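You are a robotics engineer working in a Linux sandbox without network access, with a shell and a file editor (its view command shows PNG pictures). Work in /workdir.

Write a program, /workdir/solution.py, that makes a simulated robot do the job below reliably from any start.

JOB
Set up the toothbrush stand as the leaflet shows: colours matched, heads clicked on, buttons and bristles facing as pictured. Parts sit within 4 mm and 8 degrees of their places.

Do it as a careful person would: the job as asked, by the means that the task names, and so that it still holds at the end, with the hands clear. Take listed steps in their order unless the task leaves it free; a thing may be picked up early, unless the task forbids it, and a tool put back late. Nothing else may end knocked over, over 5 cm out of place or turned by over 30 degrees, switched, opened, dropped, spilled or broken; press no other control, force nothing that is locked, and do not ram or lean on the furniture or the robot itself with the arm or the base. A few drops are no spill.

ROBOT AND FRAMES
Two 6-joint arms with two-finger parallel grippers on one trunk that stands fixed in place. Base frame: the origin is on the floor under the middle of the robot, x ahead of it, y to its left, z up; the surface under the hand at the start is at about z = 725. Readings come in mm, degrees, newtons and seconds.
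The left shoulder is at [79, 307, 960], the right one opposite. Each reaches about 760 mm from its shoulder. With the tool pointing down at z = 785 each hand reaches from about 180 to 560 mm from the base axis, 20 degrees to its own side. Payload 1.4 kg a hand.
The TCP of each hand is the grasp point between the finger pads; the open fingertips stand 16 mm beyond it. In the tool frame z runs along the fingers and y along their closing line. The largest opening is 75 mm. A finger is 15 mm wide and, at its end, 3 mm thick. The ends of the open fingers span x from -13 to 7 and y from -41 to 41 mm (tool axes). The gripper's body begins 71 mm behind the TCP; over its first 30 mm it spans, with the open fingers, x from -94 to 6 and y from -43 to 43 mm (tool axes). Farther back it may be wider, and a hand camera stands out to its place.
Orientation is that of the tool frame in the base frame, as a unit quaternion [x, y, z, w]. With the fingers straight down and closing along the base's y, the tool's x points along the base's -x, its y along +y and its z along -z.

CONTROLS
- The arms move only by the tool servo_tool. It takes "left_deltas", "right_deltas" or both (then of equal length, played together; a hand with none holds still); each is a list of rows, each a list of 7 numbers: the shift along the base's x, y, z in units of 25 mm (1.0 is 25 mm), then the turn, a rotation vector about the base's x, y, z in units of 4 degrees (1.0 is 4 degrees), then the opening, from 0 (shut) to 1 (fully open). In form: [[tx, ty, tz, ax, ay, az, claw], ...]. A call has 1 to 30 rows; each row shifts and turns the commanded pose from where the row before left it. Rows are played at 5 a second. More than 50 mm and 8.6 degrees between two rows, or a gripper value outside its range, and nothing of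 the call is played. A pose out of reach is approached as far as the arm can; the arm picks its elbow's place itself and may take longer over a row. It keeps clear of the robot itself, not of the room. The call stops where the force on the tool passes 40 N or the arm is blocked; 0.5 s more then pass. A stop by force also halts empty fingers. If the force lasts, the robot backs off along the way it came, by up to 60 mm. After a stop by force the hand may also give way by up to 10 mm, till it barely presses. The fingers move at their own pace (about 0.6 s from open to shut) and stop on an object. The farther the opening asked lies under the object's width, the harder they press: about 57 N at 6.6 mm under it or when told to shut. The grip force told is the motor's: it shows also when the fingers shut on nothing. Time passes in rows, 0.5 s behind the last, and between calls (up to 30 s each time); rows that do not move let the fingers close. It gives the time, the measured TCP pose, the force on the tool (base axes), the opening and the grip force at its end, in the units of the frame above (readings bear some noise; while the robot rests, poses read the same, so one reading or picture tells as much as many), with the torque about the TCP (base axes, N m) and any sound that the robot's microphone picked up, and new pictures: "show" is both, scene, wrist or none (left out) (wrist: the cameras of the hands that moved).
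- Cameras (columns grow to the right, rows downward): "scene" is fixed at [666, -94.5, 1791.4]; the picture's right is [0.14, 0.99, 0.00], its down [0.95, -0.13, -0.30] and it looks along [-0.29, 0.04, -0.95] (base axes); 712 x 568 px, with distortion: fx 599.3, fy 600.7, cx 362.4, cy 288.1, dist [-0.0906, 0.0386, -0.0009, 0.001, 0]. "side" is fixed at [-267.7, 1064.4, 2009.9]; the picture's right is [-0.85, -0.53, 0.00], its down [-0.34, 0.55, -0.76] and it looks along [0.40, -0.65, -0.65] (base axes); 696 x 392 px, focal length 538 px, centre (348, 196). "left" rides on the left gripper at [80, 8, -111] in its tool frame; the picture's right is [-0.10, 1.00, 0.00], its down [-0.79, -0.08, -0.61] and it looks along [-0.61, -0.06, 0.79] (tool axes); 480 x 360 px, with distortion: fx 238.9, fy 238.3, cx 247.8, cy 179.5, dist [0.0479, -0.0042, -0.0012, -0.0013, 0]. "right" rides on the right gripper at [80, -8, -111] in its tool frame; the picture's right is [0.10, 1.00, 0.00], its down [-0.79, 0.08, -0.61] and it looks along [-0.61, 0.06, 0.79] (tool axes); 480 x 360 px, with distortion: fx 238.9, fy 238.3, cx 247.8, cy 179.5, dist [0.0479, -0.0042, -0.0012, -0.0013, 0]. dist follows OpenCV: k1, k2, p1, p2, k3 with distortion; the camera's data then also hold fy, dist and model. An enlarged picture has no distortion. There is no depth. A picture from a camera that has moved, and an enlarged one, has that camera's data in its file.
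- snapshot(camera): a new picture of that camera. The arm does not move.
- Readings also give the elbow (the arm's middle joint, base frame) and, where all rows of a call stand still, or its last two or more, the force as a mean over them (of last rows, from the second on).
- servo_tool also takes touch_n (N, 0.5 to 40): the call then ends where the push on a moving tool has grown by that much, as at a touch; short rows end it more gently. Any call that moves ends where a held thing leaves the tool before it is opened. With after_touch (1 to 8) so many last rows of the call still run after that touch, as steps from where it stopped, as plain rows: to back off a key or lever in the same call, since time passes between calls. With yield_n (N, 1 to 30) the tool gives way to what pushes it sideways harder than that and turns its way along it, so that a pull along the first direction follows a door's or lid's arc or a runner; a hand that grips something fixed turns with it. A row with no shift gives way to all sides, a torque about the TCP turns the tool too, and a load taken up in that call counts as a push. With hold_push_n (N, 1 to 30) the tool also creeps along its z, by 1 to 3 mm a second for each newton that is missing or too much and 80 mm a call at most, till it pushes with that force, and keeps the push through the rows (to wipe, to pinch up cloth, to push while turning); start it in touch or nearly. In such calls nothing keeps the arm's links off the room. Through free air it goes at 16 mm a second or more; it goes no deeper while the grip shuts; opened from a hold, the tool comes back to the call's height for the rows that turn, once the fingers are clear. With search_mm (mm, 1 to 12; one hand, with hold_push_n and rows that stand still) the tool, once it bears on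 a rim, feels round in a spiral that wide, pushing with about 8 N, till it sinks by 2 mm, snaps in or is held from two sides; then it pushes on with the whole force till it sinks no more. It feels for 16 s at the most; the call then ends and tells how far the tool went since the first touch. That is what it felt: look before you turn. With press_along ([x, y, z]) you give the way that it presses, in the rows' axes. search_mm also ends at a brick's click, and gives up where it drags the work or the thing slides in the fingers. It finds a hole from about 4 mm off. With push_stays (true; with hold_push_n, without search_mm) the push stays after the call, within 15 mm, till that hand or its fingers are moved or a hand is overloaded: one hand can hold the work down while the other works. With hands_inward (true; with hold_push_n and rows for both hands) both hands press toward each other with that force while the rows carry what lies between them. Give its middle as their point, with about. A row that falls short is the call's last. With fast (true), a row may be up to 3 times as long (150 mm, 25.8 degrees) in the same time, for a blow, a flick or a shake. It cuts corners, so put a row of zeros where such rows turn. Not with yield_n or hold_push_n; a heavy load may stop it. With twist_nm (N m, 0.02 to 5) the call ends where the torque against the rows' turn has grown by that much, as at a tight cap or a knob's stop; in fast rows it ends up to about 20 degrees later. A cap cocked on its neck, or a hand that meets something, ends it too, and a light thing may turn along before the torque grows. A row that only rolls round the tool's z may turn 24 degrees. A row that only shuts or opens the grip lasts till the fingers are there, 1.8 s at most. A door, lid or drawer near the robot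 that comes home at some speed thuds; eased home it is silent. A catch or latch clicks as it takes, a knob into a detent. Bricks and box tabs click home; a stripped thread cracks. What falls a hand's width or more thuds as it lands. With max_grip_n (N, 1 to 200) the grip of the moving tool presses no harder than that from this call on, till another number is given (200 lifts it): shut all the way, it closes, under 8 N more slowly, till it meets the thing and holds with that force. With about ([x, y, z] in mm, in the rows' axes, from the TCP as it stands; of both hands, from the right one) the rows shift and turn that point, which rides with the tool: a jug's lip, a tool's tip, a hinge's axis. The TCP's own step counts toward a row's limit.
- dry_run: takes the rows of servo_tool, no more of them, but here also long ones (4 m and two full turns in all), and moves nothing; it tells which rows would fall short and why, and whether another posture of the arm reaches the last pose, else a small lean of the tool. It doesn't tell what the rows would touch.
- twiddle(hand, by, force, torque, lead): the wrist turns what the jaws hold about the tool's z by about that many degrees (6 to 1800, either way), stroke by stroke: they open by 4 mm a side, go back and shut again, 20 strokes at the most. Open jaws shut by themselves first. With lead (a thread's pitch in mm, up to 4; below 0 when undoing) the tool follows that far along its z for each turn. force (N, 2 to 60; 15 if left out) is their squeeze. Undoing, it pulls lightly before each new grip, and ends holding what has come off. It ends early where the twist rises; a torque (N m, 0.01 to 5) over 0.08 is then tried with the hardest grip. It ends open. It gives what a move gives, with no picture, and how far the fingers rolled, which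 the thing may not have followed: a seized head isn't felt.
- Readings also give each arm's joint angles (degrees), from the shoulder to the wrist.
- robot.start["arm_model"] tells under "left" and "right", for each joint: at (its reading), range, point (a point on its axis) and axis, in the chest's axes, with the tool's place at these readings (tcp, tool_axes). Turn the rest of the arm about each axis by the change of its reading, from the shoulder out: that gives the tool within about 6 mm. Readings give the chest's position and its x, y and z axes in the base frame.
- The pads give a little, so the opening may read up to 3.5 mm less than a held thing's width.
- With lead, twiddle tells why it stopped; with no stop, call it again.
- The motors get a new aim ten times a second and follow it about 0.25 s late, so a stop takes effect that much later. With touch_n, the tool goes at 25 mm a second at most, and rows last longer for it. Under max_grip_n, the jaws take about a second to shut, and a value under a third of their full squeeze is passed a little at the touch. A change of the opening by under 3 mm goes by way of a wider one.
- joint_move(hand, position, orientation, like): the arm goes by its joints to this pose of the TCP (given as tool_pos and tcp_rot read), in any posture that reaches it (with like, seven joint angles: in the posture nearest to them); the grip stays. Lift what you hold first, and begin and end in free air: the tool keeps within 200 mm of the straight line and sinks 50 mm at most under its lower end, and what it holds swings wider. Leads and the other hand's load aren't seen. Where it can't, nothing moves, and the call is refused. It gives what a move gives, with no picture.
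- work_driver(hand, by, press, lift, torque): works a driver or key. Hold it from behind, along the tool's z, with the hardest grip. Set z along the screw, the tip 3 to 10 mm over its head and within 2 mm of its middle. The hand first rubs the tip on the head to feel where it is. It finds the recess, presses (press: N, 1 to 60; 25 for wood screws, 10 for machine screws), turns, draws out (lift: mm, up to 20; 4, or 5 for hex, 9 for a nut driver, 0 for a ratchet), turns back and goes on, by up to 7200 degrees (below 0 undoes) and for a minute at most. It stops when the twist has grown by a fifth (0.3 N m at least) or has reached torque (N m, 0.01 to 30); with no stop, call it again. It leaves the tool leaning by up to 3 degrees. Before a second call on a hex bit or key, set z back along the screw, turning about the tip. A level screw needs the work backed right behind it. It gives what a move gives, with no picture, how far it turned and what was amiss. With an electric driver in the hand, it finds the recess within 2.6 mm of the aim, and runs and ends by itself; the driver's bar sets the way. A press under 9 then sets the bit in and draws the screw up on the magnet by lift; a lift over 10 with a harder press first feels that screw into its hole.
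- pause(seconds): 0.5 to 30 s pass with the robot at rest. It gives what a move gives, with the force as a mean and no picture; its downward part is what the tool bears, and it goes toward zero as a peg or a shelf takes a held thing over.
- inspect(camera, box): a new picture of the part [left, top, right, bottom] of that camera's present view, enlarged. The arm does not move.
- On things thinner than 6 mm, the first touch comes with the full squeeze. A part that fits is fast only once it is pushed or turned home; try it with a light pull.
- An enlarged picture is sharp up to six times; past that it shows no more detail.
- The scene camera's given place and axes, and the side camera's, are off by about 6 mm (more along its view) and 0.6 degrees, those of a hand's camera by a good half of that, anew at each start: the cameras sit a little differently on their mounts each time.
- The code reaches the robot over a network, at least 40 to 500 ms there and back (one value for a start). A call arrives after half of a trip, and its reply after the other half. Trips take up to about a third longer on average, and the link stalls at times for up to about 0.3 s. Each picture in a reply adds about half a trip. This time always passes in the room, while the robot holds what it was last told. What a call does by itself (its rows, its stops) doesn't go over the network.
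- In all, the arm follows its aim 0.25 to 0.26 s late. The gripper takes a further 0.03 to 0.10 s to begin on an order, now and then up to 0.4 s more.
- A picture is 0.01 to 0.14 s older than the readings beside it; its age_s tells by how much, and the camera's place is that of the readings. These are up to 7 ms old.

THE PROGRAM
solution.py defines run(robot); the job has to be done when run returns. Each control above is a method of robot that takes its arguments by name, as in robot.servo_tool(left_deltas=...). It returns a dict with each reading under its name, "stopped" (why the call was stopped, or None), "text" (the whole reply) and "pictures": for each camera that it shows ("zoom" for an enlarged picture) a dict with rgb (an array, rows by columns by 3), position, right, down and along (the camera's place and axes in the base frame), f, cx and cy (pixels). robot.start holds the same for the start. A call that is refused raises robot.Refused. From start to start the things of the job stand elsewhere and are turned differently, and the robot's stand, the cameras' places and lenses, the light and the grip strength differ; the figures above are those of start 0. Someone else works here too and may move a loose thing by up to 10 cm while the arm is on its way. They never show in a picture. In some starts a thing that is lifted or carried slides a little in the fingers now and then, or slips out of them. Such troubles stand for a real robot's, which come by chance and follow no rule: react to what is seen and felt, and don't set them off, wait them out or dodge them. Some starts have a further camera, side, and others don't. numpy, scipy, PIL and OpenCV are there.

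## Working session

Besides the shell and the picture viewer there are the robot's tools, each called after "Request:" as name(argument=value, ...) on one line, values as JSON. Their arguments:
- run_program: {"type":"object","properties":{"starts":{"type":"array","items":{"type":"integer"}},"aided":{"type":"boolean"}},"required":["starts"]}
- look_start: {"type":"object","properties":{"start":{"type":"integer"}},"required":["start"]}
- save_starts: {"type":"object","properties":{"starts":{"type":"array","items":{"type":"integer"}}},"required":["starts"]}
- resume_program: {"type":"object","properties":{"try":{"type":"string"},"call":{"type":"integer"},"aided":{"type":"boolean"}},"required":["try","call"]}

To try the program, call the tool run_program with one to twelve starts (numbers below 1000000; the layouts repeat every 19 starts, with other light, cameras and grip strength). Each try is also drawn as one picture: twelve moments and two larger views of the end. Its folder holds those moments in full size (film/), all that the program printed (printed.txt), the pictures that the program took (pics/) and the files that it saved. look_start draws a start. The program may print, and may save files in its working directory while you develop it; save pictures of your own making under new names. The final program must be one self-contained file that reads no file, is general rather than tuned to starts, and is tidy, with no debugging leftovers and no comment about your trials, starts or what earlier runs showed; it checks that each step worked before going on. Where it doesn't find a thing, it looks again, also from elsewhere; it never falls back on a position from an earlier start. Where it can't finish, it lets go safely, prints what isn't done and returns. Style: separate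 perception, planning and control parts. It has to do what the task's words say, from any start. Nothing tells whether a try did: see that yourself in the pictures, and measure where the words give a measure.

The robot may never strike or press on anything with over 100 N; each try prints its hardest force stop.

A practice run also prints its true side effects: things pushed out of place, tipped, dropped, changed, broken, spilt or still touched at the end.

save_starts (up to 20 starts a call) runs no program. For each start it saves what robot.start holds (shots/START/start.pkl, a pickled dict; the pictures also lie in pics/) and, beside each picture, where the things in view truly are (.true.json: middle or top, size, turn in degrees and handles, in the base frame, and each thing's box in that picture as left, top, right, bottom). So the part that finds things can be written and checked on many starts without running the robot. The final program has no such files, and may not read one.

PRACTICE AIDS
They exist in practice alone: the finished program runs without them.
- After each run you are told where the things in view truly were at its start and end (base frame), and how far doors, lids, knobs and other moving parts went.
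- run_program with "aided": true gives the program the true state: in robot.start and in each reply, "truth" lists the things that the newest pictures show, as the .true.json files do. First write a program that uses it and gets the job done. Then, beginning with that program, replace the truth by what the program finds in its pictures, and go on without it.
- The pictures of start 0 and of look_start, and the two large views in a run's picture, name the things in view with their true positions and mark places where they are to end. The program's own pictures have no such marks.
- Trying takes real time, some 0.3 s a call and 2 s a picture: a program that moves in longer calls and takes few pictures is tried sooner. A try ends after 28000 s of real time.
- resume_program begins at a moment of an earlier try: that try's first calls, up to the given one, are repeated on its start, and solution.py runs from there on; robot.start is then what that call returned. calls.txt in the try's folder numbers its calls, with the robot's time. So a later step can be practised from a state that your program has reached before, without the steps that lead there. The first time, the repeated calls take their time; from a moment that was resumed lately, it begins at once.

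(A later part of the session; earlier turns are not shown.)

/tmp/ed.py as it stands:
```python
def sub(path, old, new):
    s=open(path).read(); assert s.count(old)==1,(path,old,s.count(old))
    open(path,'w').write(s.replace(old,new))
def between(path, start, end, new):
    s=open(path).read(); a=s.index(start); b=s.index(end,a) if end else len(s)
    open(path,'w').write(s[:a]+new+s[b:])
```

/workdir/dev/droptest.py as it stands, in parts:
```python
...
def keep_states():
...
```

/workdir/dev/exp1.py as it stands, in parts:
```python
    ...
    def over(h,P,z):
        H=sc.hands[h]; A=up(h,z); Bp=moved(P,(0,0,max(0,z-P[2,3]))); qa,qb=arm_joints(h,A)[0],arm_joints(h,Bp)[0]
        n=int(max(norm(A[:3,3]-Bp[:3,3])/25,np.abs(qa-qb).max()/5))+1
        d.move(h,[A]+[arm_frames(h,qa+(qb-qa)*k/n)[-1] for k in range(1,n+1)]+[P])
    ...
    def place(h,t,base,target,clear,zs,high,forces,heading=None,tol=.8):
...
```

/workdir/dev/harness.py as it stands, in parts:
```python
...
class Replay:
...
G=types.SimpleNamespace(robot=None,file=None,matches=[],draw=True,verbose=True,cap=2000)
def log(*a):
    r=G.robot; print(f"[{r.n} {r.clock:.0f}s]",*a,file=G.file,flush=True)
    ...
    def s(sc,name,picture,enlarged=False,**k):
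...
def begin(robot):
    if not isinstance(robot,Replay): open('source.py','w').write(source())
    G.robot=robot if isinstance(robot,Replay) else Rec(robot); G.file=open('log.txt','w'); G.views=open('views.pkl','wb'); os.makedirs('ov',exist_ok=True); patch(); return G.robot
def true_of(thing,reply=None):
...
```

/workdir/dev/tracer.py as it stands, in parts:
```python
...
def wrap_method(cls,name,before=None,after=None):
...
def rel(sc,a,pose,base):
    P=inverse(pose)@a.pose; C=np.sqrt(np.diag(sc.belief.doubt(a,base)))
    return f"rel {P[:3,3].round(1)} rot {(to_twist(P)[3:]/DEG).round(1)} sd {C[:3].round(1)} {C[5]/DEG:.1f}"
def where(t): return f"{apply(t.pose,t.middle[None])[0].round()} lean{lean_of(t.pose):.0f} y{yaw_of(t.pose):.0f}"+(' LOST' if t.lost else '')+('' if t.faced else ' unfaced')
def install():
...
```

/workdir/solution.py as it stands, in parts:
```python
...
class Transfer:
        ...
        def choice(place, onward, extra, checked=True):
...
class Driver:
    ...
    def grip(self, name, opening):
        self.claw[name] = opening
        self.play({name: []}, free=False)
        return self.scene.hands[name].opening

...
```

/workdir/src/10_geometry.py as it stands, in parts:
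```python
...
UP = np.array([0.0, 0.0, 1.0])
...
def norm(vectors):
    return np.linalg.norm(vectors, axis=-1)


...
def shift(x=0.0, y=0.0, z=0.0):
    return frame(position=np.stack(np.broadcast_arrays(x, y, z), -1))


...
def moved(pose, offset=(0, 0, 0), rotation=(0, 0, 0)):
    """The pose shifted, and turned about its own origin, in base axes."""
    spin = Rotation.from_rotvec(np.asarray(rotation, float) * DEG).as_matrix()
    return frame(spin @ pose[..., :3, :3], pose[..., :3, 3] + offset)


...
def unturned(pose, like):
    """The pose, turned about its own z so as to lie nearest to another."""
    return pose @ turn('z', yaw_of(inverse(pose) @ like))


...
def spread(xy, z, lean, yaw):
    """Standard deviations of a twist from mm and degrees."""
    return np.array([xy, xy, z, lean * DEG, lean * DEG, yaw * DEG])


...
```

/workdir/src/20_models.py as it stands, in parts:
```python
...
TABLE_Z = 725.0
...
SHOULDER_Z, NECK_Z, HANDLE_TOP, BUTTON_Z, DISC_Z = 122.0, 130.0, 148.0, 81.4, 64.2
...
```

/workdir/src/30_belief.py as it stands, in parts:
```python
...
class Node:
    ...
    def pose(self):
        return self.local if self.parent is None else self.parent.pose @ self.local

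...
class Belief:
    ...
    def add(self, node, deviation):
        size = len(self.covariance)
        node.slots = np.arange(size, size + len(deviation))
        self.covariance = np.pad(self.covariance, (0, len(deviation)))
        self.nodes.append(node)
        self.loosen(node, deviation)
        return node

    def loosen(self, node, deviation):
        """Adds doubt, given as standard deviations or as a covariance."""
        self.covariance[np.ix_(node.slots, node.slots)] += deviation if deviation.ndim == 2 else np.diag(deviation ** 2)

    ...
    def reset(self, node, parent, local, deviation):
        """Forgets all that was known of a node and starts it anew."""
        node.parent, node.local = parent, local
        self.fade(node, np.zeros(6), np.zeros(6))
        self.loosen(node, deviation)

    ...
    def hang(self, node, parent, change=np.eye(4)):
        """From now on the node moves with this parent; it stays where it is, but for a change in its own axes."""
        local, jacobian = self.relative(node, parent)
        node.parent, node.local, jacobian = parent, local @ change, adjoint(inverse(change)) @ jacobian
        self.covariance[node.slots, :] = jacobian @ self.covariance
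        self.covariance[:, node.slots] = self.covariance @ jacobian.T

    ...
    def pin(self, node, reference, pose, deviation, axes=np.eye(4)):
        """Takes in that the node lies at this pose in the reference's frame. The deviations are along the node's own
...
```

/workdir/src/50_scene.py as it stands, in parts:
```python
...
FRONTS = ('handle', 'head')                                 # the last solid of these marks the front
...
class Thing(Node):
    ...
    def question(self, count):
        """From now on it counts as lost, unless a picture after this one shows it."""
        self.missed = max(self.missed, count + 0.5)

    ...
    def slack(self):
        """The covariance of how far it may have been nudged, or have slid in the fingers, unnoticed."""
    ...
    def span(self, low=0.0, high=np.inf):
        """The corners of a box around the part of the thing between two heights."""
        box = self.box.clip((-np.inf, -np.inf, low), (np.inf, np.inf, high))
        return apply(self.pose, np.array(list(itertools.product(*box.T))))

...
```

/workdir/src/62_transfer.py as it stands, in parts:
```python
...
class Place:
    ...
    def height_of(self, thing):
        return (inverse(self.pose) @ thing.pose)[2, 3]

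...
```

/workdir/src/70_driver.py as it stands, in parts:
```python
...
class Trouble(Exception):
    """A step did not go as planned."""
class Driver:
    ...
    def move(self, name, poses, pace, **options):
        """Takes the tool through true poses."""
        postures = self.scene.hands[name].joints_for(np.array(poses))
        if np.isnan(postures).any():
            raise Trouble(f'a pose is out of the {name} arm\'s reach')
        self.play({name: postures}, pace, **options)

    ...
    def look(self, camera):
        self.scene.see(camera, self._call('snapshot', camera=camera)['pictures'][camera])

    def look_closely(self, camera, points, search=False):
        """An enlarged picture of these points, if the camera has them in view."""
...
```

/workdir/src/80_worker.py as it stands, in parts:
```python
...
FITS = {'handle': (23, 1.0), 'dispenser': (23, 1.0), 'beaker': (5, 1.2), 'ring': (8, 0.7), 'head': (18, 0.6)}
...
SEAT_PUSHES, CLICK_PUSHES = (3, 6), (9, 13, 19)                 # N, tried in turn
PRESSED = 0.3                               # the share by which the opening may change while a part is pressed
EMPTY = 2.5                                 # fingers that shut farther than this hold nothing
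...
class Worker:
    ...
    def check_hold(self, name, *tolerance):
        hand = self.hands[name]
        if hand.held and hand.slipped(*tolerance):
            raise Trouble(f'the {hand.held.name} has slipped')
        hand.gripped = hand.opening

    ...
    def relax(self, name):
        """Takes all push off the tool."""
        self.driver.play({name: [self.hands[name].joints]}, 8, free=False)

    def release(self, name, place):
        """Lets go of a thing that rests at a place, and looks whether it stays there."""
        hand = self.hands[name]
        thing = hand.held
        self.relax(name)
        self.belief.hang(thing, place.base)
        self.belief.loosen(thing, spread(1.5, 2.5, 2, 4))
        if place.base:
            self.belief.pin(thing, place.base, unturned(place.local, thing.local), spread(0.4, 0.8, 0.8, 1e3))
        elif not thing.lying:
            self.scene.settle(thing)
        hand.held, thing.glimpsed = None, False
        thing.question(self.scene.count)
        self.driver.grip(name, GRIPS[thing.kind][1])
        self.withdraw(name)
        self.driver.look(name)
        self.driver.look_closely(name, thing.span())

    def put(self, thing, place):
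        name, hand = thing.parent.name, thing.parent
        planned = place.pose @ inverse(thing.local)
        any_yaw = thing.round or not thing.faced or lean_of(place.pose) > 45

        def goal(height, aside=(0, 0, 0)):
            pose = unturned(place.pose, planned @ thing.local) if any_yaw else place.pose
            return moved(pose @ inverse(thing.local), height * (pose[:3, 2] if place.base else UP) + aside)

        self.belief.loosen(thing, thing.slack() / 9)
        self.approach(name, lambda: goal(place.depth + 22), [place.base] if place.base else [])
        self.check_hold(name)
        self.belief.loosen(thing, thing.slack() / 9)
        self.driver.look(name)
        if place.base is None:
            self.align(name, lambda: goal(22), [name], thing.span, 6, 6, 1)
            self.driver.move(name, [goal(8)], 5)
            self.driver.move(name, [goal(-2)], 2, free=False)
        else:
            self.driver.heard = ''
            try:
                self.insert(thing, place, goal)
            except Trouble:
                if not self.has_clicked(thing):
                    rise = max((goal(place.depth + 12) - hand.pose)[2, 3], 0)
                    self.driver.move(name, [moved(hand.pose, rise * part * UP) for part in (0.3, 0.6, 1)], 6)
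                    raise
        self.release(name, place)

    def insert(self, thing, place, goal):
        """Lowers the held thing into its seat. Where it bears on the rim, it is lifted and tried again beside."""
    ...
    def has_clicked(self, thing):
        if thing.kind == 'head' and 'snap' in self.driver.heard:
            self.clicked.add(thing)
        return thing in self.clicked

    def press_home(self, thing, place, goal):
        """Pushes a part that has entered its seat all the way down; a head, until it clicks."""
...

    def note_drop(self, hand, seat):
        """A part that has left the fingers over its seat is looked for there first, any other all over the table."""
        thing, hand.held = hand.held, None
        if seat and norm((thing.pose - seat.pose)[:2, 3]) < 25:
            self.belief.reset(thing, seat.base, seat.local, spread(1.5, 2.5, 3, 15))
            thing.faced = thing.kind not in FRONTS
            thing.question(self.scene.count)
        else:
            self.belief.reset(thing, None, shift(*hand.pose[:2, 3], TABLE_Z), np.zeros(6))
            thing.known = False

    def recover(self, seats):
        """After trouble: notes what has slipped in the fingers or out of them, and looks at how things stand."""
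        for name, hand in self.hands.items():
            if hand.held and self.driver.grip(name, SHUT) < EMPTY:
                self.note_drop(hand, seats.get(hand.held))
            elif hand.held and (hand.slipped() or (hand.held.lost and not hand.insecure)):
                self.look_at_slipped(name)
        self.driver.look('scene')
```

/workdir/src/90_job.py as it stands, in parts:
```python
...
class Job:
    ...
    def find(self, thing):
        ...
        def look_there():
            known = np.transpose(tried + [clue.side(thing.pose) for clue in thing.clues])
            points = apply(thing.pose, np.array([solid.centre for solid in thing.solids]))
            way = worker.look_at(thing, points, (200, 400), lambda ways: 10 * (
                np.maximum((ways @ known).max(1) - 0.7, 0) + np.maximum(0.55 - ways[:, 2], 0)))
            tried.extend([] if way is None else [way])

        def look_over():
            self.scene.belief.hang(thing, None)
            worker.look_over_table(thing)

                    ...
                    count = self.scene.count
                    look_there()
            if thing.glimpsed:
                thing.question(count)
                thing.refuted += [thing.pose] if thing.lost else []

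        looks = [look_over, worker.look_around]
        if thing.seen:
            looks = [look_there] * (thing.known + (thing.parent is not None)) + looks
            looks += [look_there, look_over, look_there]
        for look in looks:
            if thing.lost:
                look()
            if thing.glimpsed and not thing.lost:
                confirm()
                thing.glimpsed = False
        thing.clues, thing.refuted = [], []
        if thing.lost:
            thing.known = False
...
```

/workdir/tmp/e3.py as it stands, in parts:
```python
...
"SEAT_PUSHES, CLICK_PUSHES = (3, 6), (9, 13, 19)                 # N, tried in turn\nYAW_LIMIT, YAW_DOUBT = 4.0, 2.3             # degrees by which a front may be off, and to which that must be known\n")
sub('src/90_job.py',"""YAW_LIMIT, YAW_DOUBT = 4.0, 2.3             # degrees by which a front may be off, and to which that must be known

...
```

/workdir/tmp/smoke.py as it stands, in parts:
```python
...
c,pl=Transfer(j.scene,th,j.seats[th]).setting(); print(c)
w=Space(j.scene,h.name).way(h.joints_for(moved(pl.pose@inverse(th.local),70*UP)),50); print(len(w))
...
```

```bash
cd /workdir && cat src/30_belief.py; grep -n "mishaps" src/*.py; grep -n "def spread" -A6 src/10_geometry.py; cat dev/ed.py dev/load.py; cat dev/drops.json
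```

```text
# =====================================================================
# Perception, part 1: one Kalman filter over the errors of the arms and the
# cameras and over the poses of all things.
# =====================================================================


class Node:
    """A frame that hangs on a parent (None: the room) and may have solids."""

    def __init__(self, name, local, parent=None, solids=()):
        self.name, self.local, self.parent, self.solids = name, local, parent, list(solids)
        self.slots = None

    @property
    def pose(self):
        return self.local if self.parent is None else self.parent.pose @ self.local

    def jacobian(self, size):
        """Twist of this frame, in its own axes, for a change of each state."""
        matrix = np.zeros((6, size))
        if self.parent is not None:
            matrix += adjoint(inverse(self.local)) @ self.parent.jacobian(size)
        if self.slots is not None:
            matrix[:, self.slots] += np.eye(6)
        return matrix

    def correct(self, change):
        self.local = self.local @ from_twist(change)

    @property
    def root(self):
        return self if self.parent is None else self.parent.root

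    def rides_on(self, node):
        return self is node or (self.parent is not None and self.parent.rides_on(node))


class Hand(Node):
    """The true tool frame. Its states are the joints' offsets, a steady error and a drifting error in base
    axes, and the play of the base joint."""

    DEVIATION = np.r_[np.full(6, 1.6 * DEG), spread(6.5, 6.5, 0.6, 0.6), spread(1.6, 1.6, 0.25, 0.25), 0.1 * DEG]

    def __init__(self, name, reading):
        super().__init__(name, reading, solids=hand_solids(name))
        self.errors, self.reading, self.opening, self.held = np.zeros(len(self.DEVIATION)), reading, 0.0, None
        self.mishaps = []                       # tool poses at which a grasp has failed
        self.gripped, self.insecure = 0.0, False        # the opening on the held thing; whether that has slipped

    def _bend(self, joints):
        """How far the joints truly are from what their motors read."""
        pitch, bend = joints[..., 1:4].sum(-1) * DEG, np.zeros(joints.shape) + self.errors[:6] / DEG
        bend[..., 0] += self.errors[18] / DEG
        bend[..., 3] += 0.8 * np.cos(pitch)
        bend[..., 4] -= 0.84 * np.sin(pitch) * np.sin(joints[..., 4] * DEG)
        return bend

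    def frames_at(self, joints):
        """The true frames of the links and, last, of the tool at these motor readings."""
        error = self.errors[6:12] + self.errors[12:18]
        return [moved(pose, error[:3], error[3:] / DEG) for pose in arm_frames(self.name, joints + self._bend(joints))]

    def joints_for(self, poses):
        """What the motors must read for the tool to be truly at these poses; nan where it is out of reach."""
        error = self.errors[6:12] + self.errors[12:18]
        joints, slack = arm_joints(self.name, moved(poses, -error[:3], -error[3:] / DEG))
        joints = joints - self._bend(joints - self._bend(joints))
        return np.where(slack[..., None] > 0, joints, np.nan)

    @property
    def joints(self):
        return arm_joints(self.name, self.reading)[0]

    def jacobian(self, size):
        joints = arm_jacobian(self.name, self.joints + self._bend(self.joints))
        base = adjoint(frame(self.local[:3, :3].T))
        matrix = np.zeros((6, size))
        matrix[:, self.slots] = np.hstack([joints, base, base, joints[:, :1]])
        return matrix

    def correct(self, change):
        self.errors = self.errors + change
        self.local = self.frames_at(self.joints)[-1]

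    def take_reading(self, reading, belief):
        offset, rotation = gap_between(self.reading, reading)
        self.reading = reading
        way = norm(offset) + 3 * norm(rotation)
        keep = np.ones(len(self.errors))
        if way > 0.6:
            keep[12:18], keep[18] = np.exp(-way / 400), np.exp(-way / 1.5)
        belief.fade(self, keep, self.DEVIATION)
        self.correct((keep - 1) * self.errors)

    def slipped(self, tolerance=0.06):
        return abs(self.opening - self.gripped) > tolerance * self.gripped

    def fingers(self):
        return finger_solids(-1, self.opening / 2) + finger_solids(1, self.opening / 2)

    def placed(self, joints=None, opening=None):
        """All solids of this arm with their poses, as it is now or at other readings."""
        frames = self.frames_at(self.joints if joints is None else joints)
        return ([(solid, frames[link]) for link, solid in ARM_SOLIDS] + [(solid, frames[-1]) for solid in self.solids]
                + placed_fingers(frames[-1], self.opening if opening is None else opening))


class Belief:
    def __init__(self):
        self.nodes, self.covariance = [], np.zeros((0, 0))

    def add(self, node, deviation):
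        size = len(self.covariance)
        node.slots = np.arange(size, size + len(deviation))
        self.covariance = np.pad(self.covariance, (0, len(deviation)))
        self.nodes.append(node)
        self.loosen(node, deviation)
        return node

    def loosen(self, node, deviation):
        """Adds doubt, given as standard deviations or as a covariance."""
        self.covariance[np.ix_(node.slots, node.slots)] += deviation if deviation.ndim == 2 else np.diag(deviation ** 2)

    def fade(self, node, keep, deviation):
        """Keeps only a share of what is known of each of the node's states."""
        self.covariance[node.slots, :] *= keep[:, None]
        self.covariance[:, node.slots] *= keep
        self.loosen(node, deviation * np.sqrt(1 - keep ** 2))

    def reset(self, node, parent, local, deviation):
        """Forgets all that was known of a node and starts it anew."""
        node.parent, node.local = parent, local
        self.fade(node, np.zeros(6), np.zeros(6))
        self.loosen(node, deviation)

    def relative(self, node, reference):
        """Pose of the node in the reference's frame (None: the room), with its Jacobian."""
        size = len(self.covariance)
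        if reference is None:
            return node.pose, node.jacobian(size)
        pose = inverse(reference.pose) @ node.pose
        return pose, node.jacobian(size) - adjoint(inverse(pose)) @ reference.jacobian(size)

    def doubt(self, node, reference):
        jacobian = self.relative(node, reference)[1]
        return jacobian @ self.covariance @ jacobian.T

    def hang(self, node, parent, change=np.eye(4)):
        """From now on the node moves with this parent; it stays where it is, but for a change in its own axes."""
        local, jacobian = self.relative(node, parent)
        node.parent, node.local, jacobian = parent, local @ change, adjoint(inverse(change)) @ jacobian
        self.covariance[node.slots, :] = jacobian @ self.covariance
        self.covariance[:, node.slots] = self.covariance @ jacobian.T

    def update(self, jacobian, information, pull):
        """Takes in a measurement of jacobian @ state, given as information and information @ value."""
        shared = self.covariance @ jacobian.T
        gain = shared @ np.linalg.inv(np.eye(len(pull)) + information @ jacobian @ shared)
        change = gain @ pull
        self.covariance -= gain @ information @ shared.T
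        self.covariance = (self.covariance + self.covariance.T) / 2
        for node in self.nodes:
            node.correct(change[node.slots])

    def pin(self, node, reference, pose, deviation, axes=np.eye(4)):
        """Takes in that the node lies at this pose in the reference's frame. The deviations are along the node's own
        axes, or along others given in its frame."""
        now, jacobian = self.relative(node, reference)
        information = np.linalg.inv(carried(deviation, axes))
        self.update(jacobian, information, information @ to_twist(inverse(now) @ pose))


src/30_belief.py:47:        self.mishaps = []                       # tool poses at which a grasp has failed
src/60_reach.py:151:        for mishap in self.hand.mishaps:
src/80_worker.py:218:            self.hands[name].mishaps.append(goal())
src/80_worker.py:233:            hand.mishaps.append(hand.pose)
118:def spread(xy, z, lean, yaw):
119-    """Standard deviations of a twist from mm and degrees."""
120-    return np.array([xy, xy, z, lean * DEG, lean * DEG, yaw * DEG])
121-
122-
123-def carried(deviation, pose):
124-    """The covariance of a twist whose standard deviations are given in the axes of this pose."""
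def sub(path, old, new):
    s=open(path).read(); assert s.count(old)==1,(path,old,s.count(old))
    open(path,'w').write(s.replace(old,new))
def between(path, start, end, new):
    s=open(path).read(); a=s.index(start); b=s.index(end,a) if end else len(s)
    open(path,'w').write(s[:a]+new+s[b:])
import os; os.environ['OMP_NUM_THREADS']=os.environ['OPENBLAS_NUM_THREADS']='1'
import glob,sys,types,os
sys.path.insert(0,'/workdir/tmp')
def source(): return ''.join(open(f).read() for f in sorted(glob.glob(os.environ.get('SRC','/workdir/src')+'/*.py')))
S=types.ModuleType('S'); sys.modules['S']=S
for f in sorted(glob.glob(os.environ.get('SRC','/workdir/src')+'/*.py')): exec(compile(open(f).read(),f,'exec'),S.__dict__)
globals().update({k:v for k,v in S.__dict__.items() if not k.startswith('__')})
import pickle,json
from PIL import Image
from tile import tile
np.set_printoptions(precision=2,suppress=True,linewidth=200)
def overlay(view,items,k=2):
    "items: (match,pose)"
    im=cv2.resize(view.rgb.astype('u1'),None,fx=k,fy=k,interpolation=cv2.INTER_CUBIC)
    for m,pose in items:
        if not m.count: continue
        px=view.project(apply(pose,m.outline.points))
        for p,f in zip(px,m.found):
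            cv2.circle(im,tuple(int(v) for v in ((p+.5)*k-.5)*16),12,(0,255,255) if f else (255,0,0),-1,cv2.LINE_AA,4)
    return im
SHOW=dict(wood=(200,160,110),green=(0,200,0),orange=(255,100,0),purple=(160,0,220),yellow=(255,255,0),teal=(0,160,160),blue=(0,0,255),white=(255,255,255),sky=(130,200,255),slate=(80,80,120),black=(20,20,20))
def classes(v): return (sum(v.share[c][...,None]*np.float32(k) for c,k in SHOW.items())+(1-sum(v.share[c] for c in SHOW))[...,None]*np.float32((255,0,130))).astype('u1')
{"seed":1,"groups":[["green handle","orange handle","purple handle"],["first head"],["second head","third head"],["dispenser","beaker"]]}
```

```bash
cd /workdir && cp -r src tmp/src_024 && python - <<'E'
import sys; sys.path.insert(0,'dev')
from ed import *
W='src/80_worker.py'
sub(W,"""PRESSED = 0.3 ""","""HALF_ON = 6.5                               # so far over its seat a head rests before it is pressed
PRESSED = 0.3 """)
sub(W,"""    def release(self, name, place):
""","""    def resting(self, thing, seat):
        \"\"\"The pose in which a part rests in its seat, in the frame of the seat's base.\"\"\"
        return seat.local @ shift(z=HALF_ON * (thing.kind == 'head' and thing not in self.clicked))

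    def release(self, name, place):
""")
sub(W,"""            self.belief.pin(thing, place.base, unturned(place.local, thing.local), spread(0.4, 0.8, 0.8, 1e3))
""","""            rest = unturned(self.resting(thing, place), thing.local)
            self.belief.pin(thing, place.base, rest, spread(0.4, 0.8, 0.8, 1e3))
            self.belief.loosen(thing, spread(0, (rest - place.local)[2, 3] / 2, 0, 0))
""")
sub(W,"""                if not self.has_clicked(thing):
                    rise =""","""                if not self.has_clicked(thing) and self.lift_off(thing, place):
                    rise =""")
sub(W,"""            self.relax(name)
            self.driver.move(name, [moved(hand.pose, (gate + 6.5 - place.height_of(thing)) * UP)], 5, free=False)
            self.belief.loosen(thing, thing.slack() / 4)
        raise Trouble(f'the {thing.name} does not go into its seat')
""","""            if not self.lift_off(thing, place):
                self.press_home(thing, place, goal)
                return
        raise Trouble(f'the {thing.name} does not go into its seat')

    def lift_off(self, thing, place):
        \"\"\"Lifts a part out of the close fit of its seat, and tells whether it came free. A head that sticks half on
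        its shaft takes the handle along; then both are lowered again.\"\"\"
        hand, base, rest = thing.parent, place.base, place.base.local
        self.relax(hand.name)
        start, rise = hand.pose, max(FITS[thing.kind][0] + 6.5 - place.height_of(thing), 0)
        self.driver.move(hand.name, [moved(start, rise * UP)], 5, free=False)
        self.belief.loosen(thing, thing.slack() / 4)
        if thing.kind != 'head' or rise < 12:
            return True
        self.belief.loosen(base, spread(0, rise / 2, 0, 0))
        self.driver.look(hand.name)
        self.driver.look_closely(hand.name, np.vstack([base.span(low=BUTTON_Z), thing.span(high=30)]))
        lifted = (base.local - rest)[2, 3]
        if lifted > 4:
            self.driver.move(hand.name, [start], 4, free=False)
            self.belief.hang(base, base.parent, shift(z=-lifted))
            self.belief.loosen(base, base.slack() / 4)
        return lifted <= 4
""")
sub(W,"""                    self.clicked.add(thing)
            angle = np.clip(""","""                    self.clicked.add(thing)
                else:
                    self.hands[name].mishaps.append(home)
            angle = np.clip(""")
between(W,"    def note_drop(self, hand, seat):","    def recover(self, seats):",'''    def expect_in_seat(self, thing, seat):
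        """Has a part that went missing near its seat looked for in it; tells whether it is such a part."""
        if not seat or seat.base.lost or norm((thing.pose - seat.pose)[:2, 3]) > 25:
            return False
        self.belief.reset(thing, seat.base, self.resting(thing, seat), spread(1.5, 2.5, 3, 15))
        thing.known, thing.faced = True, thing.kind not in FRONTS
        thing.question(self.scene.count)
        return True

    def note_drop(self, hand, seat):
        thing, hand.held = hand.held, None
        if not self.expect_in_seat(thing, seat):
            self.belief.reset(thing, None, shift(*hand.pose[:2, 3], TABLE_Z), np.zeros(6))
            thing.known = False

''')
J='src/90_job.py'
sub(J,"""        def look_over():
""","""        def look_in_seat():
            if worker.expect_in_seat(thing, self.seats.get(thing)) or thing.parent:
                look_there()

        def look_over():
""")
sub(J,"""            looks = [look_there] * (thing.known + (thing.parent is not None)) + looks
            looks += [look_there, look_over, look_there]
""","""            looks = [look_there] * thing.known + [look_in_seat, *looks, look_there, look_over, look_there]
""")
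E
sed -n 140,160p src/60_reach.py; grep -n "^SOCKET_TOP\|STAND_FLOOR\b.*=\|^SHOULDER_Z\|BUTTON_Z.*=" src/20_models.py | head; python dev/lint.py; sed -n '/^class Match/,/^class /p' src/40_vision.py
```

```text
        placed = self.hand.placed(joints, opening)
        tools = placed[len(ARM_SOLIDS)][1]
        cargo = [(solid, tools @ load.local) for solid in load.solids] if load else []
        camera = distances(self.body, self.hand.solids[-1], arm_frames(self.hand.name, joints)[-1])
        return np.minimum(clearance(self.points, placed + cargo), camera)

    def costs(self, tools, opening, rise, costs):
        """Adds to the costs of grasps at these tool poses what it takes to reach them, come, go and lift."""
        costs, shape = np.array(costs, float).ravel(), np.shape(costs)
        joints = [self.hand.joints_for(poses) for poses in retreats(tools.reshape(-1, 4, 4), rise)]
        costs += np.max([strain(each, self.grace) for each in joints], axis=0)
        for mishap in self.hand.mishaps:
            unlike = np.square((tools - mishap) / (1, 1, 1, 60)).sum((-1, -2)).ravel()
            costs += 1.5 * np.maximum(1 - unlike, 0)
        gaps = np.full(len(costs), FAR)
        for each in joints:
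            alive = np.isfinite(costs) & (gaps > 4)
            if alive.any():
                gaps[alive] = np.minimum(gaps[alive], self.gaps(each[alive], opening) + self.grace)
        return (costs + crowding(gaps)).reshape(shape)

77:PEG_X, STAND_FLOOR, RIM_TOP, SOCKET_TOP, PEG_TOP = 112.5, 12.0, 17.0, 35.0, 60.0
80:SHOULDER_Z, NECK_Z, HANDLE_TOP, BUTTON_Z, DISC_Z = 122.0, 130.0, 148.0, 81.4, 64.2
87:            lathe('slate', [(33, STAND_FLOOR), (33, RIM_TOP)], shift(PEG_X), traced=False),
88:            lathe('steel', [(6, STAND_FLOOR), (6, PEG_TOP)], shift(PEG_X), traced=False)]
unused ['_', '__len__']
shadows shift {'y', 'x'}
shadows stand_solids {'x'}
shadows holder_solids {'x'}
shadows rack_solids {'y', 'x'}
shadows leaflet_solids {'y', 'x'}
shadows finger_solids {'y', 'x', 'side'}
shadows hand_solids {'y'}
shadows placed_fingers {'side'}
shadows lying_grasps {'side'}
shadows posture {'y', 'x'}
shadows piece {'y', 'x'}
shadows stems {'side'}
shadows _trace {'side'}
shadows edges {'side'}
shadows floor_at {'point'}
shadows _plausible {'x'}
shadows _find_heads {'x'}
shadows settle {'point'}
shadows pale_behind {'point', 'y', 'x'}
shadows find_leaflet {'y', 'x'}
shadows _spots {'point', 'y', 'x'}
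shadows _best {'point'}
shadows laying {'point'}
shadows stand_back {'y', 'x'}
shadows look_over_table {'y', 'x'}
shadows insert {'y', 'x'}
shadows focus {'y', 'x'}
2851 lines
class Match:
    """A thing's outline fitted to a view, starting from its expected pose in the camera's frame.

    twist is the correction to that pose, information what the view tells of it, support the share of the
    visible outline that was found, length how many more mm of it were found than missed, and filled the
    share that has the thing's colour inside."""

    def __init__(self, view, solids, pose, doubt, others):
        self.twist, self.information, self.support, self.count = np.zeros(6), np.zeros((6, 6)), 0.0, 0
        self.pull, self.surprise, self.filled, self.length, self.found = np.zeros(6), 0.0, 0.0, 0.0, np.zeros(0, bool)
        outline = Outline(view, solids, pose, others)
        if len(outline) < 8:
            return
        prior = np.linalg.inv(doubt + np.diag(spread(0.02, 0.02, 0.01, 0.01) ** 2))
        slide, blur = self._slide(view, outline, pose, doubt)
        for round_, reach in enumerate((np.clip(blur, 2.5, 12), np.clip(blur / 2, 2, 6), 2.0, 1.5)):
            now = pose @ from_twist(self.twist)
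            if round_ in (1, 3):
                outline = Outline(view, solids, now, others)
                if len(outline) < 8:
                    self.count = 0
                    return
            self._fit(view, outline, now, prior, slide if round_ == 0 else np.zeros(2), reach)
        self.outline, self.surprise = outline, self.twist @ prior @ self.twist
        self.certain = self.count >= 60 or (blur < 2 and norm(slide) < 4)

    def blurred(self, deviation):
        """Information and pull with the model's own error taken into account."""
        share = np.linalg.inv(np.eye(6) + self.information * deviation ** 2)
        return share @ self.information, share @ self.pull

    @staticmethod
    def _slide(view, outline, pose, doubt):
        """The shift of the whole outline that fits best, and how much it may still be out of shape."""
        motion = view.motion(pose, outline.points)
        common = motion.mean(0)
        scatter = common @ doubt @ common.T + np.eye(2)
        rest = np.einsum('ni,nij->nj', outline.normals, motion - common)
        blur = 1.5 * np.sqrt(np.percentile(np.einsum('ni,ij,nj->n', rest, doubt, rest), 80))
        pixels = view.project(apply(pose, outline.points))
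        slide, span = np.zeros(2), np.minimum(3.5 * np.sqrt(np.diag(scatter)), 150)
        while True:
            step = max(1.0, span.max() / 16)
            slides = slide + np.stack(np.meshgrid(*[np.arange(-(s // step), s // step + 1) * step for s in span]),
                                      -1).reshape(-1, 2)
            inside, outside = outline.sides(view, pixels[:, None] + slides, 0.7 * max(step, blur), keen=0.8)
            score = (inside - outside).mean(0)
            score -= 0.008 * np.einsum('ni,ij,nj->n', slides, np.linalg.inv(scatter), slides)
            slide = slides[score.argmax()]
            if step <= 1.5:
                return slide, blur
            span = np.full(2, 1.5 * step)

    def _fit(self, view, outline, now, prior, slide, reach):
        seen = apply(now, outline.points)
        offsets, quality = outline.edges(view, view.project(seen) + slide, reach)
        rows = np.einsum('ni,nij->nj', outline.normals, view.motion(now, outline.points))
        wanted = offsets + outline.normals @ slide + rows @ self.twist
        rows = np.c_[rows, np.ones(len(rows))]                  # the last unknown: how far all edges swell
        noise = np.hypot(0.3, outline.rough * view.focal / seen[:, 2])
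        weight = quality * np.minimum(outline.pitch / 8, 1) / noise ** 2
        prior = np.pad(prior, (0, 1))
        prior[6, 6] = 1 / (0.3 ** 2 + (0.12 * view.focal / seen[:, 2].mean()) ** 2)
        miss = offsets
        for scale in np.geomspace(2 * reach, max(reach / 2, 0.7), 6):
            trust = weight / (1 + (miss / np.maximum(scale, 1.5 * noise)) ** 2) ** 2
            normal, pull = rows.T * trust @ rows, rows.T * trust @ wanted
            solution = np.linalg.solve(normal + prior, pull)
            miss = wanted - rows @ solution
        swell = normal[:6, 6] / (normal[6, 6] + prior[6, 6])
        self.twist = solution[:6]
        self.information, self.pull = normal[:6, :6] - np.outer(swell, normal[6, :6]), pull[:6] - swell * pull[6]
        self.found = (quality > 0.25) & (np.abs(miss) < np.maximum(1.2, 3 * noise))
        inside, outside = outline.sides(view, view.project(seen)[:, None])
        expected = self.found | (np.minimum(inside, outside)[:, 0] < 0.5)
        self.count, self.filled = expected.sum(), inside.mean()
        self.support, self.length = self.found.sum() / max(self.count, 1), outline.pitch @ (2 * self.found - expected)


class Tufts:
```

```bash
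cd /workdir && python - <<'E'
import sys; sys.path.insert(0,'dev')
from ed import *
W='src/80_worker.py'
between(W,"        lifted = (base.local - rest)[2, 3]","\n    def has_clicked",'''        if place.height_of(thing) > 2 * HALF_ON:
            return True
        self.driver.move(hand.name, [start], 4, free=False)
        self.belief.hang(base, base.parent, shift(z=(rest - base.local)[2, 3]))
        self.belief.loosen(base, base.slack() / 4)
        return False
''')
E
cat > dev/seattest.py <<'E'
"Development: weak pushes on heads, and parts let fall over their seats."
from droptest import *
def inject(robot):
    rnd=np.random.default_rng(int(abs(robot.start['left_tool_pos'][0]*1000+robot.start['right_tool_pos'][1]*10))+1)
    heads=list(rnd.permutation(['first head','second head','third head']))
    G.weak={heads[0]:1,heads[1]:2}
    G.over={str(rnd.choice(['beaker','dispenser'])),str(rnd.choice(['green','orange','purple']))+str(rnd.choice([' ring',' handle']))}
    log('WEAK',G.weak,'OVER',G.over)
    press=S.Worker.press_home
    def p(w,th,pl,goal):
        if not G.weak.get(th.name): return press(w,th,pl,goal)
        G.weak[th.name]-=1; keep=S.CLICK_PUSHES; S.CLICK_PUSHES=(4.5,)
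        try: return press(w,th,pl,goal)
        finally: S.CLICK_PUSHES=keep
    S.Worker.press_home=p
    align=S.Worker.align
    def a(w,name,goal,cameras,focus,tol,height,tries):
        align(w,name,goal,cameras,focus,tol,height,tries); h=w.hands[name].held
        if h and h.name in G.over and G.put and G.put[1].base:
            G.over.discard(h.name); w.driver.grip(name,min(w.hands[name].opening+8,75)); log('LET FALL',h.name)
            if h.kind!='ring':
                w.driver.move(name,[w.hands[name].pose@shift(z=-d) for d in (15,30,45)],8)
            w.driver.grip(name,0); w.check_hold(name)
    S.Worker.align=a
    wrap_method(S.Worker,'lift_off',after=lambda s,r,t,th,pl:log('LIFT OFF free',r,rel(s.scene,th,pl.pose,pl.base),where(pl.base),true_of(pl.base)))
    wrap_method(S.Worker,'expect_in_seat',after=lambda s,r,t,th,pl:log('EXPECT',th.name,r))
def run(robot):
    robot=begin(robot); install(); keep_states(); inject(robot); G.cap=1500; t=time.process_time()
    try: S.run(robot)
    except (Exception,Cap): log(traceback.format_exc()); print(traceback.format_exc())
    log('END cpu',round(time.process_time()-t))
if __name__=='__main__':
    d='/workdir/tmp/replay_'+sys.argv[1]; os.makedirs(d,exist_ok=True); os.chdir(d); G.draw=False
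    try: run(Replay('/workdir/runs/'+sys.argv[1]))
    except Replay.End as e: print(e)
E
cat tmp/smoke.py | head -40; cd dev && python -c "import seattest" && cd .. && dev/use.sh dev seattest && cat solution.py; df -h /workdir | tail -1
```

```text
import sys; sys.path.insert(0,'/workdir/dev')
from harness import *
j=Job(Replay('/workdir/runs/020_start107')); j.worker.look_around(); print([t.name for t in j.things.values() if t.lost])
sl=Slides(j.scene,j.seats,j.open_parts()); p=sl.best(); print(p)
for n in ('green handle','green ring','first head','beaker'):
    th=j.things[n]; T=Transfer(j.scene,th,j.seats[th]); c,name,g=T.taking(); print(n,c,name)
    if n=='green ring': print(T.drawing()[:2])
j=pickle.load(open('/workdir/runs/023_start118/state_566.pkl','rb')); th=j.things['beaker']; h=th.parent
c,pl=Transfer(j.scene,th,j.seats[th]).setting(); print(c)
w=Space(j.scene,h.name).way(h.joints_for(moved(pl.pose@inverse(th.local),70*UP)),50); print(len(w))
print(Transfer(j.scene,th,None).setting()[0],Transfer(j.scene,th,None).laying()[0])
j.worker.note_drop(h,j.seats[th]); print(th.known,th.lost,th.parent)
import sys; sys.path.insert(0,'/workdir/dev')
from seattest import run
/dev/vda        252G  5.4G   76G   7% /
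```

Request:
run_program(starts=[201,204,205,206], aided=true)

```text
start 201: the program ran to its end; ended at 1031 s after 658 calls; force stops 0; side effects: none; picture: runs/025_start201/film.png
truly, at the start (base frame, mm): toothbrush stand middle [529.0, 80.0, 755.0], turned 7.0 degrees; toothbrush handle middle [386.0, 228.0, 805.0], turned -79.0 degrees; marker ring middle [387.0, -231.0, 729.0], turned 35.0 degrees; toothbrush handle middle [361.0, 355.0, 805.0], turned -79.0 degrees; marker ring middle [662.0, -398.0, 729.0], turned 6.0 degrees; toothbrush handle middle [374.0, 291.0, 805.0], turned -79.0 degrees; marker ring middle [575.0, -346.0, 729.0], turned 54.0 degrees; toothpaste dispenser middle [490.0, 297.0, 783.0], turned -88.0 degrees; rinsing beaker middle [482.0, -69.0, 763.0], turned 165.0 degrees; brush head middle [540.0, -153.0, 768.0], turned -81.0 degrees; brush head middle [548.0, -202.0, 768.0], turned -81.0 degrees; brush head middle [556.0, -251.0, 768.0], turned -81.0 degrees; handle holder middle [374.0, 291.0, 735.0], turned -79.0 degrees; brush head rack middle [523.0, -206.0, 736.0], turned -81.0 degrees
truly, at the end (base frame, mm): toothbrush stand middle [486.0, 85.0, 755.0], turned 0.0 degrees; toothbrush handle middle [368.0, 85.0, 811.0], turned -3.0 degrees; marker ring middle [369.0, 85.0, 863.0], turned 84.0 degrees; toothbrush handle middle [424.0, 86.0, 811.0], turned -1.0 degrees; marker ring middle [424.0, 85.0, 863.0], turned 67.0 degrees; toothbrush handle middle [479.0, 86.0, 811.0], turned -2.0 degrees; marker ring middle [479.0, 86.0, 863.0], turned 122.0 degrees; toothpaste dispenser middle [533.0, 86.0, 795.0], turned 175.0 degrees; rinsing beaker middle [598.0, 87.0, 775.0], turned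 -180.0 degrees; brush head middle [368.0, 82.0, 903.0], turned 0.0 degrees; brush head middle [424.0, 83.0, 903.0], turned 1.0 degrees; brush head middle [479.0, 83.0, 903.0], turned -1.0 degrees; handle holder middle [373.0, 291.0, 735.0], turned -79.0 degrees
Trouble: the purple handle has slipped.
Trouble: a pose is out of the right arm's reach.
Trouble: a pose is out of the right arm's reach.
Trouble: a pose is out of the right arm's reach.
Trouble: a pose is out of the right arm's reach.
Trouble: the dispenser has slipped.
The stand is set up.

start 204: the program ran to its end; ended at 957 s after 561 calls; force stops 0; side effects: none; picture: runs/025_start204/film.png
truly, at the start (base frame, mm): toothbrush stand middle [603.0, 3.0, 755.0], turned 15.0 degrees; toothbrush handle middle [432.0, 196.0, 805.0], turned -95.0 degrees; marker ring middle [525.0, -407.0, 729.0], turned -18.0 degrees; toothbrush handle middle [443.0, 325.0, 805.0], turned -95.0 degrees; marker ring middle [768.0, -346.0, 729.0], turned 80.0 degrees; toothbrush handle middle [437.0, 261.0, 805.0], turned -95.0 degrees; marker ring middle [556.0, -366.0, 729.0], turned 102.0 degrees; toothpaste dispenser middle [564.0, 234.0, 783.0], turned -67.0 degrees; rinsing beaker middle [642.0, -213.0, 763.0], turned -41.0 degrees; brush head middle [474.0, -181.0, 768.0], turned -74.0 degrees; brush head middle [488.0, -229.0, 768.0], turned -74.0 degrees; brush head middle [502.0, -277.0, 768.0], turned -74.0 degrees; handle holder middle [437.0, 261.0, 735.0], turned -95.0 degrees; brush head rack middle [464.0, -236.0, 736.0], turned -74.0 degrees
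truly, at the end (base frame, mm): toothbrush stand middle [534.0, -28.0, 755.0], turned -45.0 degrees; toothbrush handle middle [452.0, 56.0, 811.0], turned -42.0 degrees; marker ring middle [451.0, 56.0, 863.0], turned 42.0 degrees; toothbrush handle middle [491.0, 17.0, 811.0], turned -48.0 degrees; marker ring middle [491.0, 17.0, 863.0], turned 95.0 degrees; toothbrush handle middle [530.0, -22.0, 811.0], turned -45.0 degrees; marker ring middle [530.0, -21.0, 863.0], turned 144.0 degrees; toothpaste dispenser middle [568.0, -62.0, 795.0], turned -45.0 degrees; rinsing beaker middle [614.0, -108.0, 775.0], turned 5.0 degrees; brush head middle [449.0, 54.0, 903.0], turned -45.0 degrees; brush head middle [489.0, 15.0, 903.0], turned -46.0 degrees; brush head middle [528.0, -24.0, 903.0], turned -43.0 degrees; handle holder middle [435.0, 261.0, 735.0], turned -95.0 degrees
Trouble: the green ring has slipped.
Trouble: the dispenser has slipped.
The stand is set up.

start 205: the program ran to its end; ended at 1149 s after 575 calls; force stops 0; side effects: none; picture: runs/025_start205/film.png
truly, at the start (base frame, mm): toothbrush stand middle [440.0, -96.0, 755.0], turned -76.0 degrees; toothbrush handle middle [324.0, 129.0, 805.0], turned -86.0 degrees; marker ring middle [281.0, -247.0, 729.0], turned 56.0 degrees; toothbrush handle middle [315.0, 258.0, 805.0], turned -86.0 degrees; marker ring middle [535.0, -474.0, 729.0], turned 29.0 degrees; toothbrush handle middle [320.0, 193.0, 805.0], turned -86.0 degrees; marker ring middle [550.0, -94.0, 729.0], turned 98.0 degrees; toothpaste dispenser middle [668.0, 162.0, 783.0], turned -52.0 degrees; rinsing beaker middle [598.0, -366.0, 763.0], turned 63.0 degrees; brush head middle [447.0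, -313.0, 768.0], turned -103.0 degrees; brush head middle [436.0, -362.0, 768.0], turned -103.0 degrees; brush head middle [424.0, -411.0, 768.0], turned -103.0 degrees; brush head rack middle [411.0, -356.0, 736.0], turned -103.0 degrees; handle holder middle [320.0, 193.0, 735.0], turned -86.0 degrees
truly, at the end (base frame, mm): toothbrush stand middle [440.0, -96.0, 755.0], turned -76.0 degrees; toothbrush handle middle [410.0, 18.0, 811.0], turned -75.0 degrees; marker ring middle [410.0, 18.0, 863.0], turned 51.0 degrees; toothbrush handle middle [425.0, -35.0, 811.0], turned -75.0 degrees; marker ring middle [424.0, -35.0, 863.0], turned 82.0 degrees; toothbrush handle middle [439.0, -89.0, 811.0], turned -75.0 degrees; marker ring middle [439.0, -90.0, 863.0], turned 102.0 degrees; toothpaste dispenser middle [452.0, -142.0, 795.0], turned -20.0 degrees; rinsing beaker middle [467.0, -205.0, 775.0], turned 42.0 degrees; brush head middle [407.0, 17.0, 903.0], turned -75.0 degrees; brush head middle [422.0, -36.0, 903.0], turned -74.0 degrees; brush head middle [436.0, -90.0, 903.0], turned -75.0 degrees; brush head rack middle [410.0, -357.0, 736.0], turned -103.0 degrees; handle holder middle [319.0, 191.0, 735.0], turned -86.0 degrees
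Trouble: the green handle has slipped.
Trouble: the work has shifted.
Trouble: the beaker has slipped.
The stand is set up.

start 206: the program ran to its end; ended at 1227 s after 642 calls; force stops 0; side effects: none; picture: runs/025_start206/film.png
truly, at the start (base frame, mm): toothbrush stand middle [594.0, -16.0, 755.0], turned -178.0 degrees; toothbrush handle middle [408.0, 172.0, 805.0], turned -130.0 degrees; marker ring middle [388.0, -78.0, 729.0], turned 170.0 degrees; toothbrush handle middle [491.0, 272.0, 805.0], turned -130.0 degrees; marker ring middle [581.0, -312.0, 729.0], turned -90.0 degrees; toothbrush handle middle [450.0, 222.0, 805.0], turned -130.0 degrees; marker ring middle [372.0, 0.0, 729.0], turned -8.0 degrees; toothpaste dispenser middle [601.0, 67.0, 783.0], turned -128.0 degrees; rinsing beaker middle [409.0, -468.0, 763.0], turned -50.0 degrees; brush head middle [525.0, -249.0, 768.0], turned -99.0 degrees; brush head middle [517.0, -299.0, 768.0], turned -99.0 degrees; brush head middle [509.0, -348.0, 768.0], turned -99.0 degrees; handle holder middle [450.0, 222.0, 735.0], turned -130.0 degrees; brush head rack middle [492.0, -295.0, 736.0], turned -99.0 degrees
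truly, at the end (base frame, mm): toothbrush stand middle [555.0, -34.0, 755.0], turned -59.0 degrees; toothbrush handle middle [494.0, 67.0, 811.0], turned -59.0 degrees; marker ring middle [494.0, 67.0, 863.0], turned -170.0 degrees; toothbrush handle middle [523.0, 19.0, 811.0], turned -59.0 degrees; marker ring middle [523.0, 19.0, 863.0], turned -69.0 degrees; toothbrush handle middle [551.0, -28.0, 811.0], turned -58.0 degrees; marker ring middle [551.0, -28.0, 863.0], turned -26.0 degrees; toothpaste dispenser middle [580.0, -74.0, 795.0], turned -97.0 degrees; rinsing beaker middle [614.0, -130.0, 775.0], turned 21.0 degrees; brush head middle [492.0, 65.0, 903.0], turned -57.0 degrees; brush head middle [520.0, 18.0, 903.0], turned -58.0 degrees; brush head middle [548.0, -30.0, 903.0], turned -58.0 degrees
Trouble: the purple handle has slipped.
Trouble: the beaker has slipped.
The stand is set up.
```

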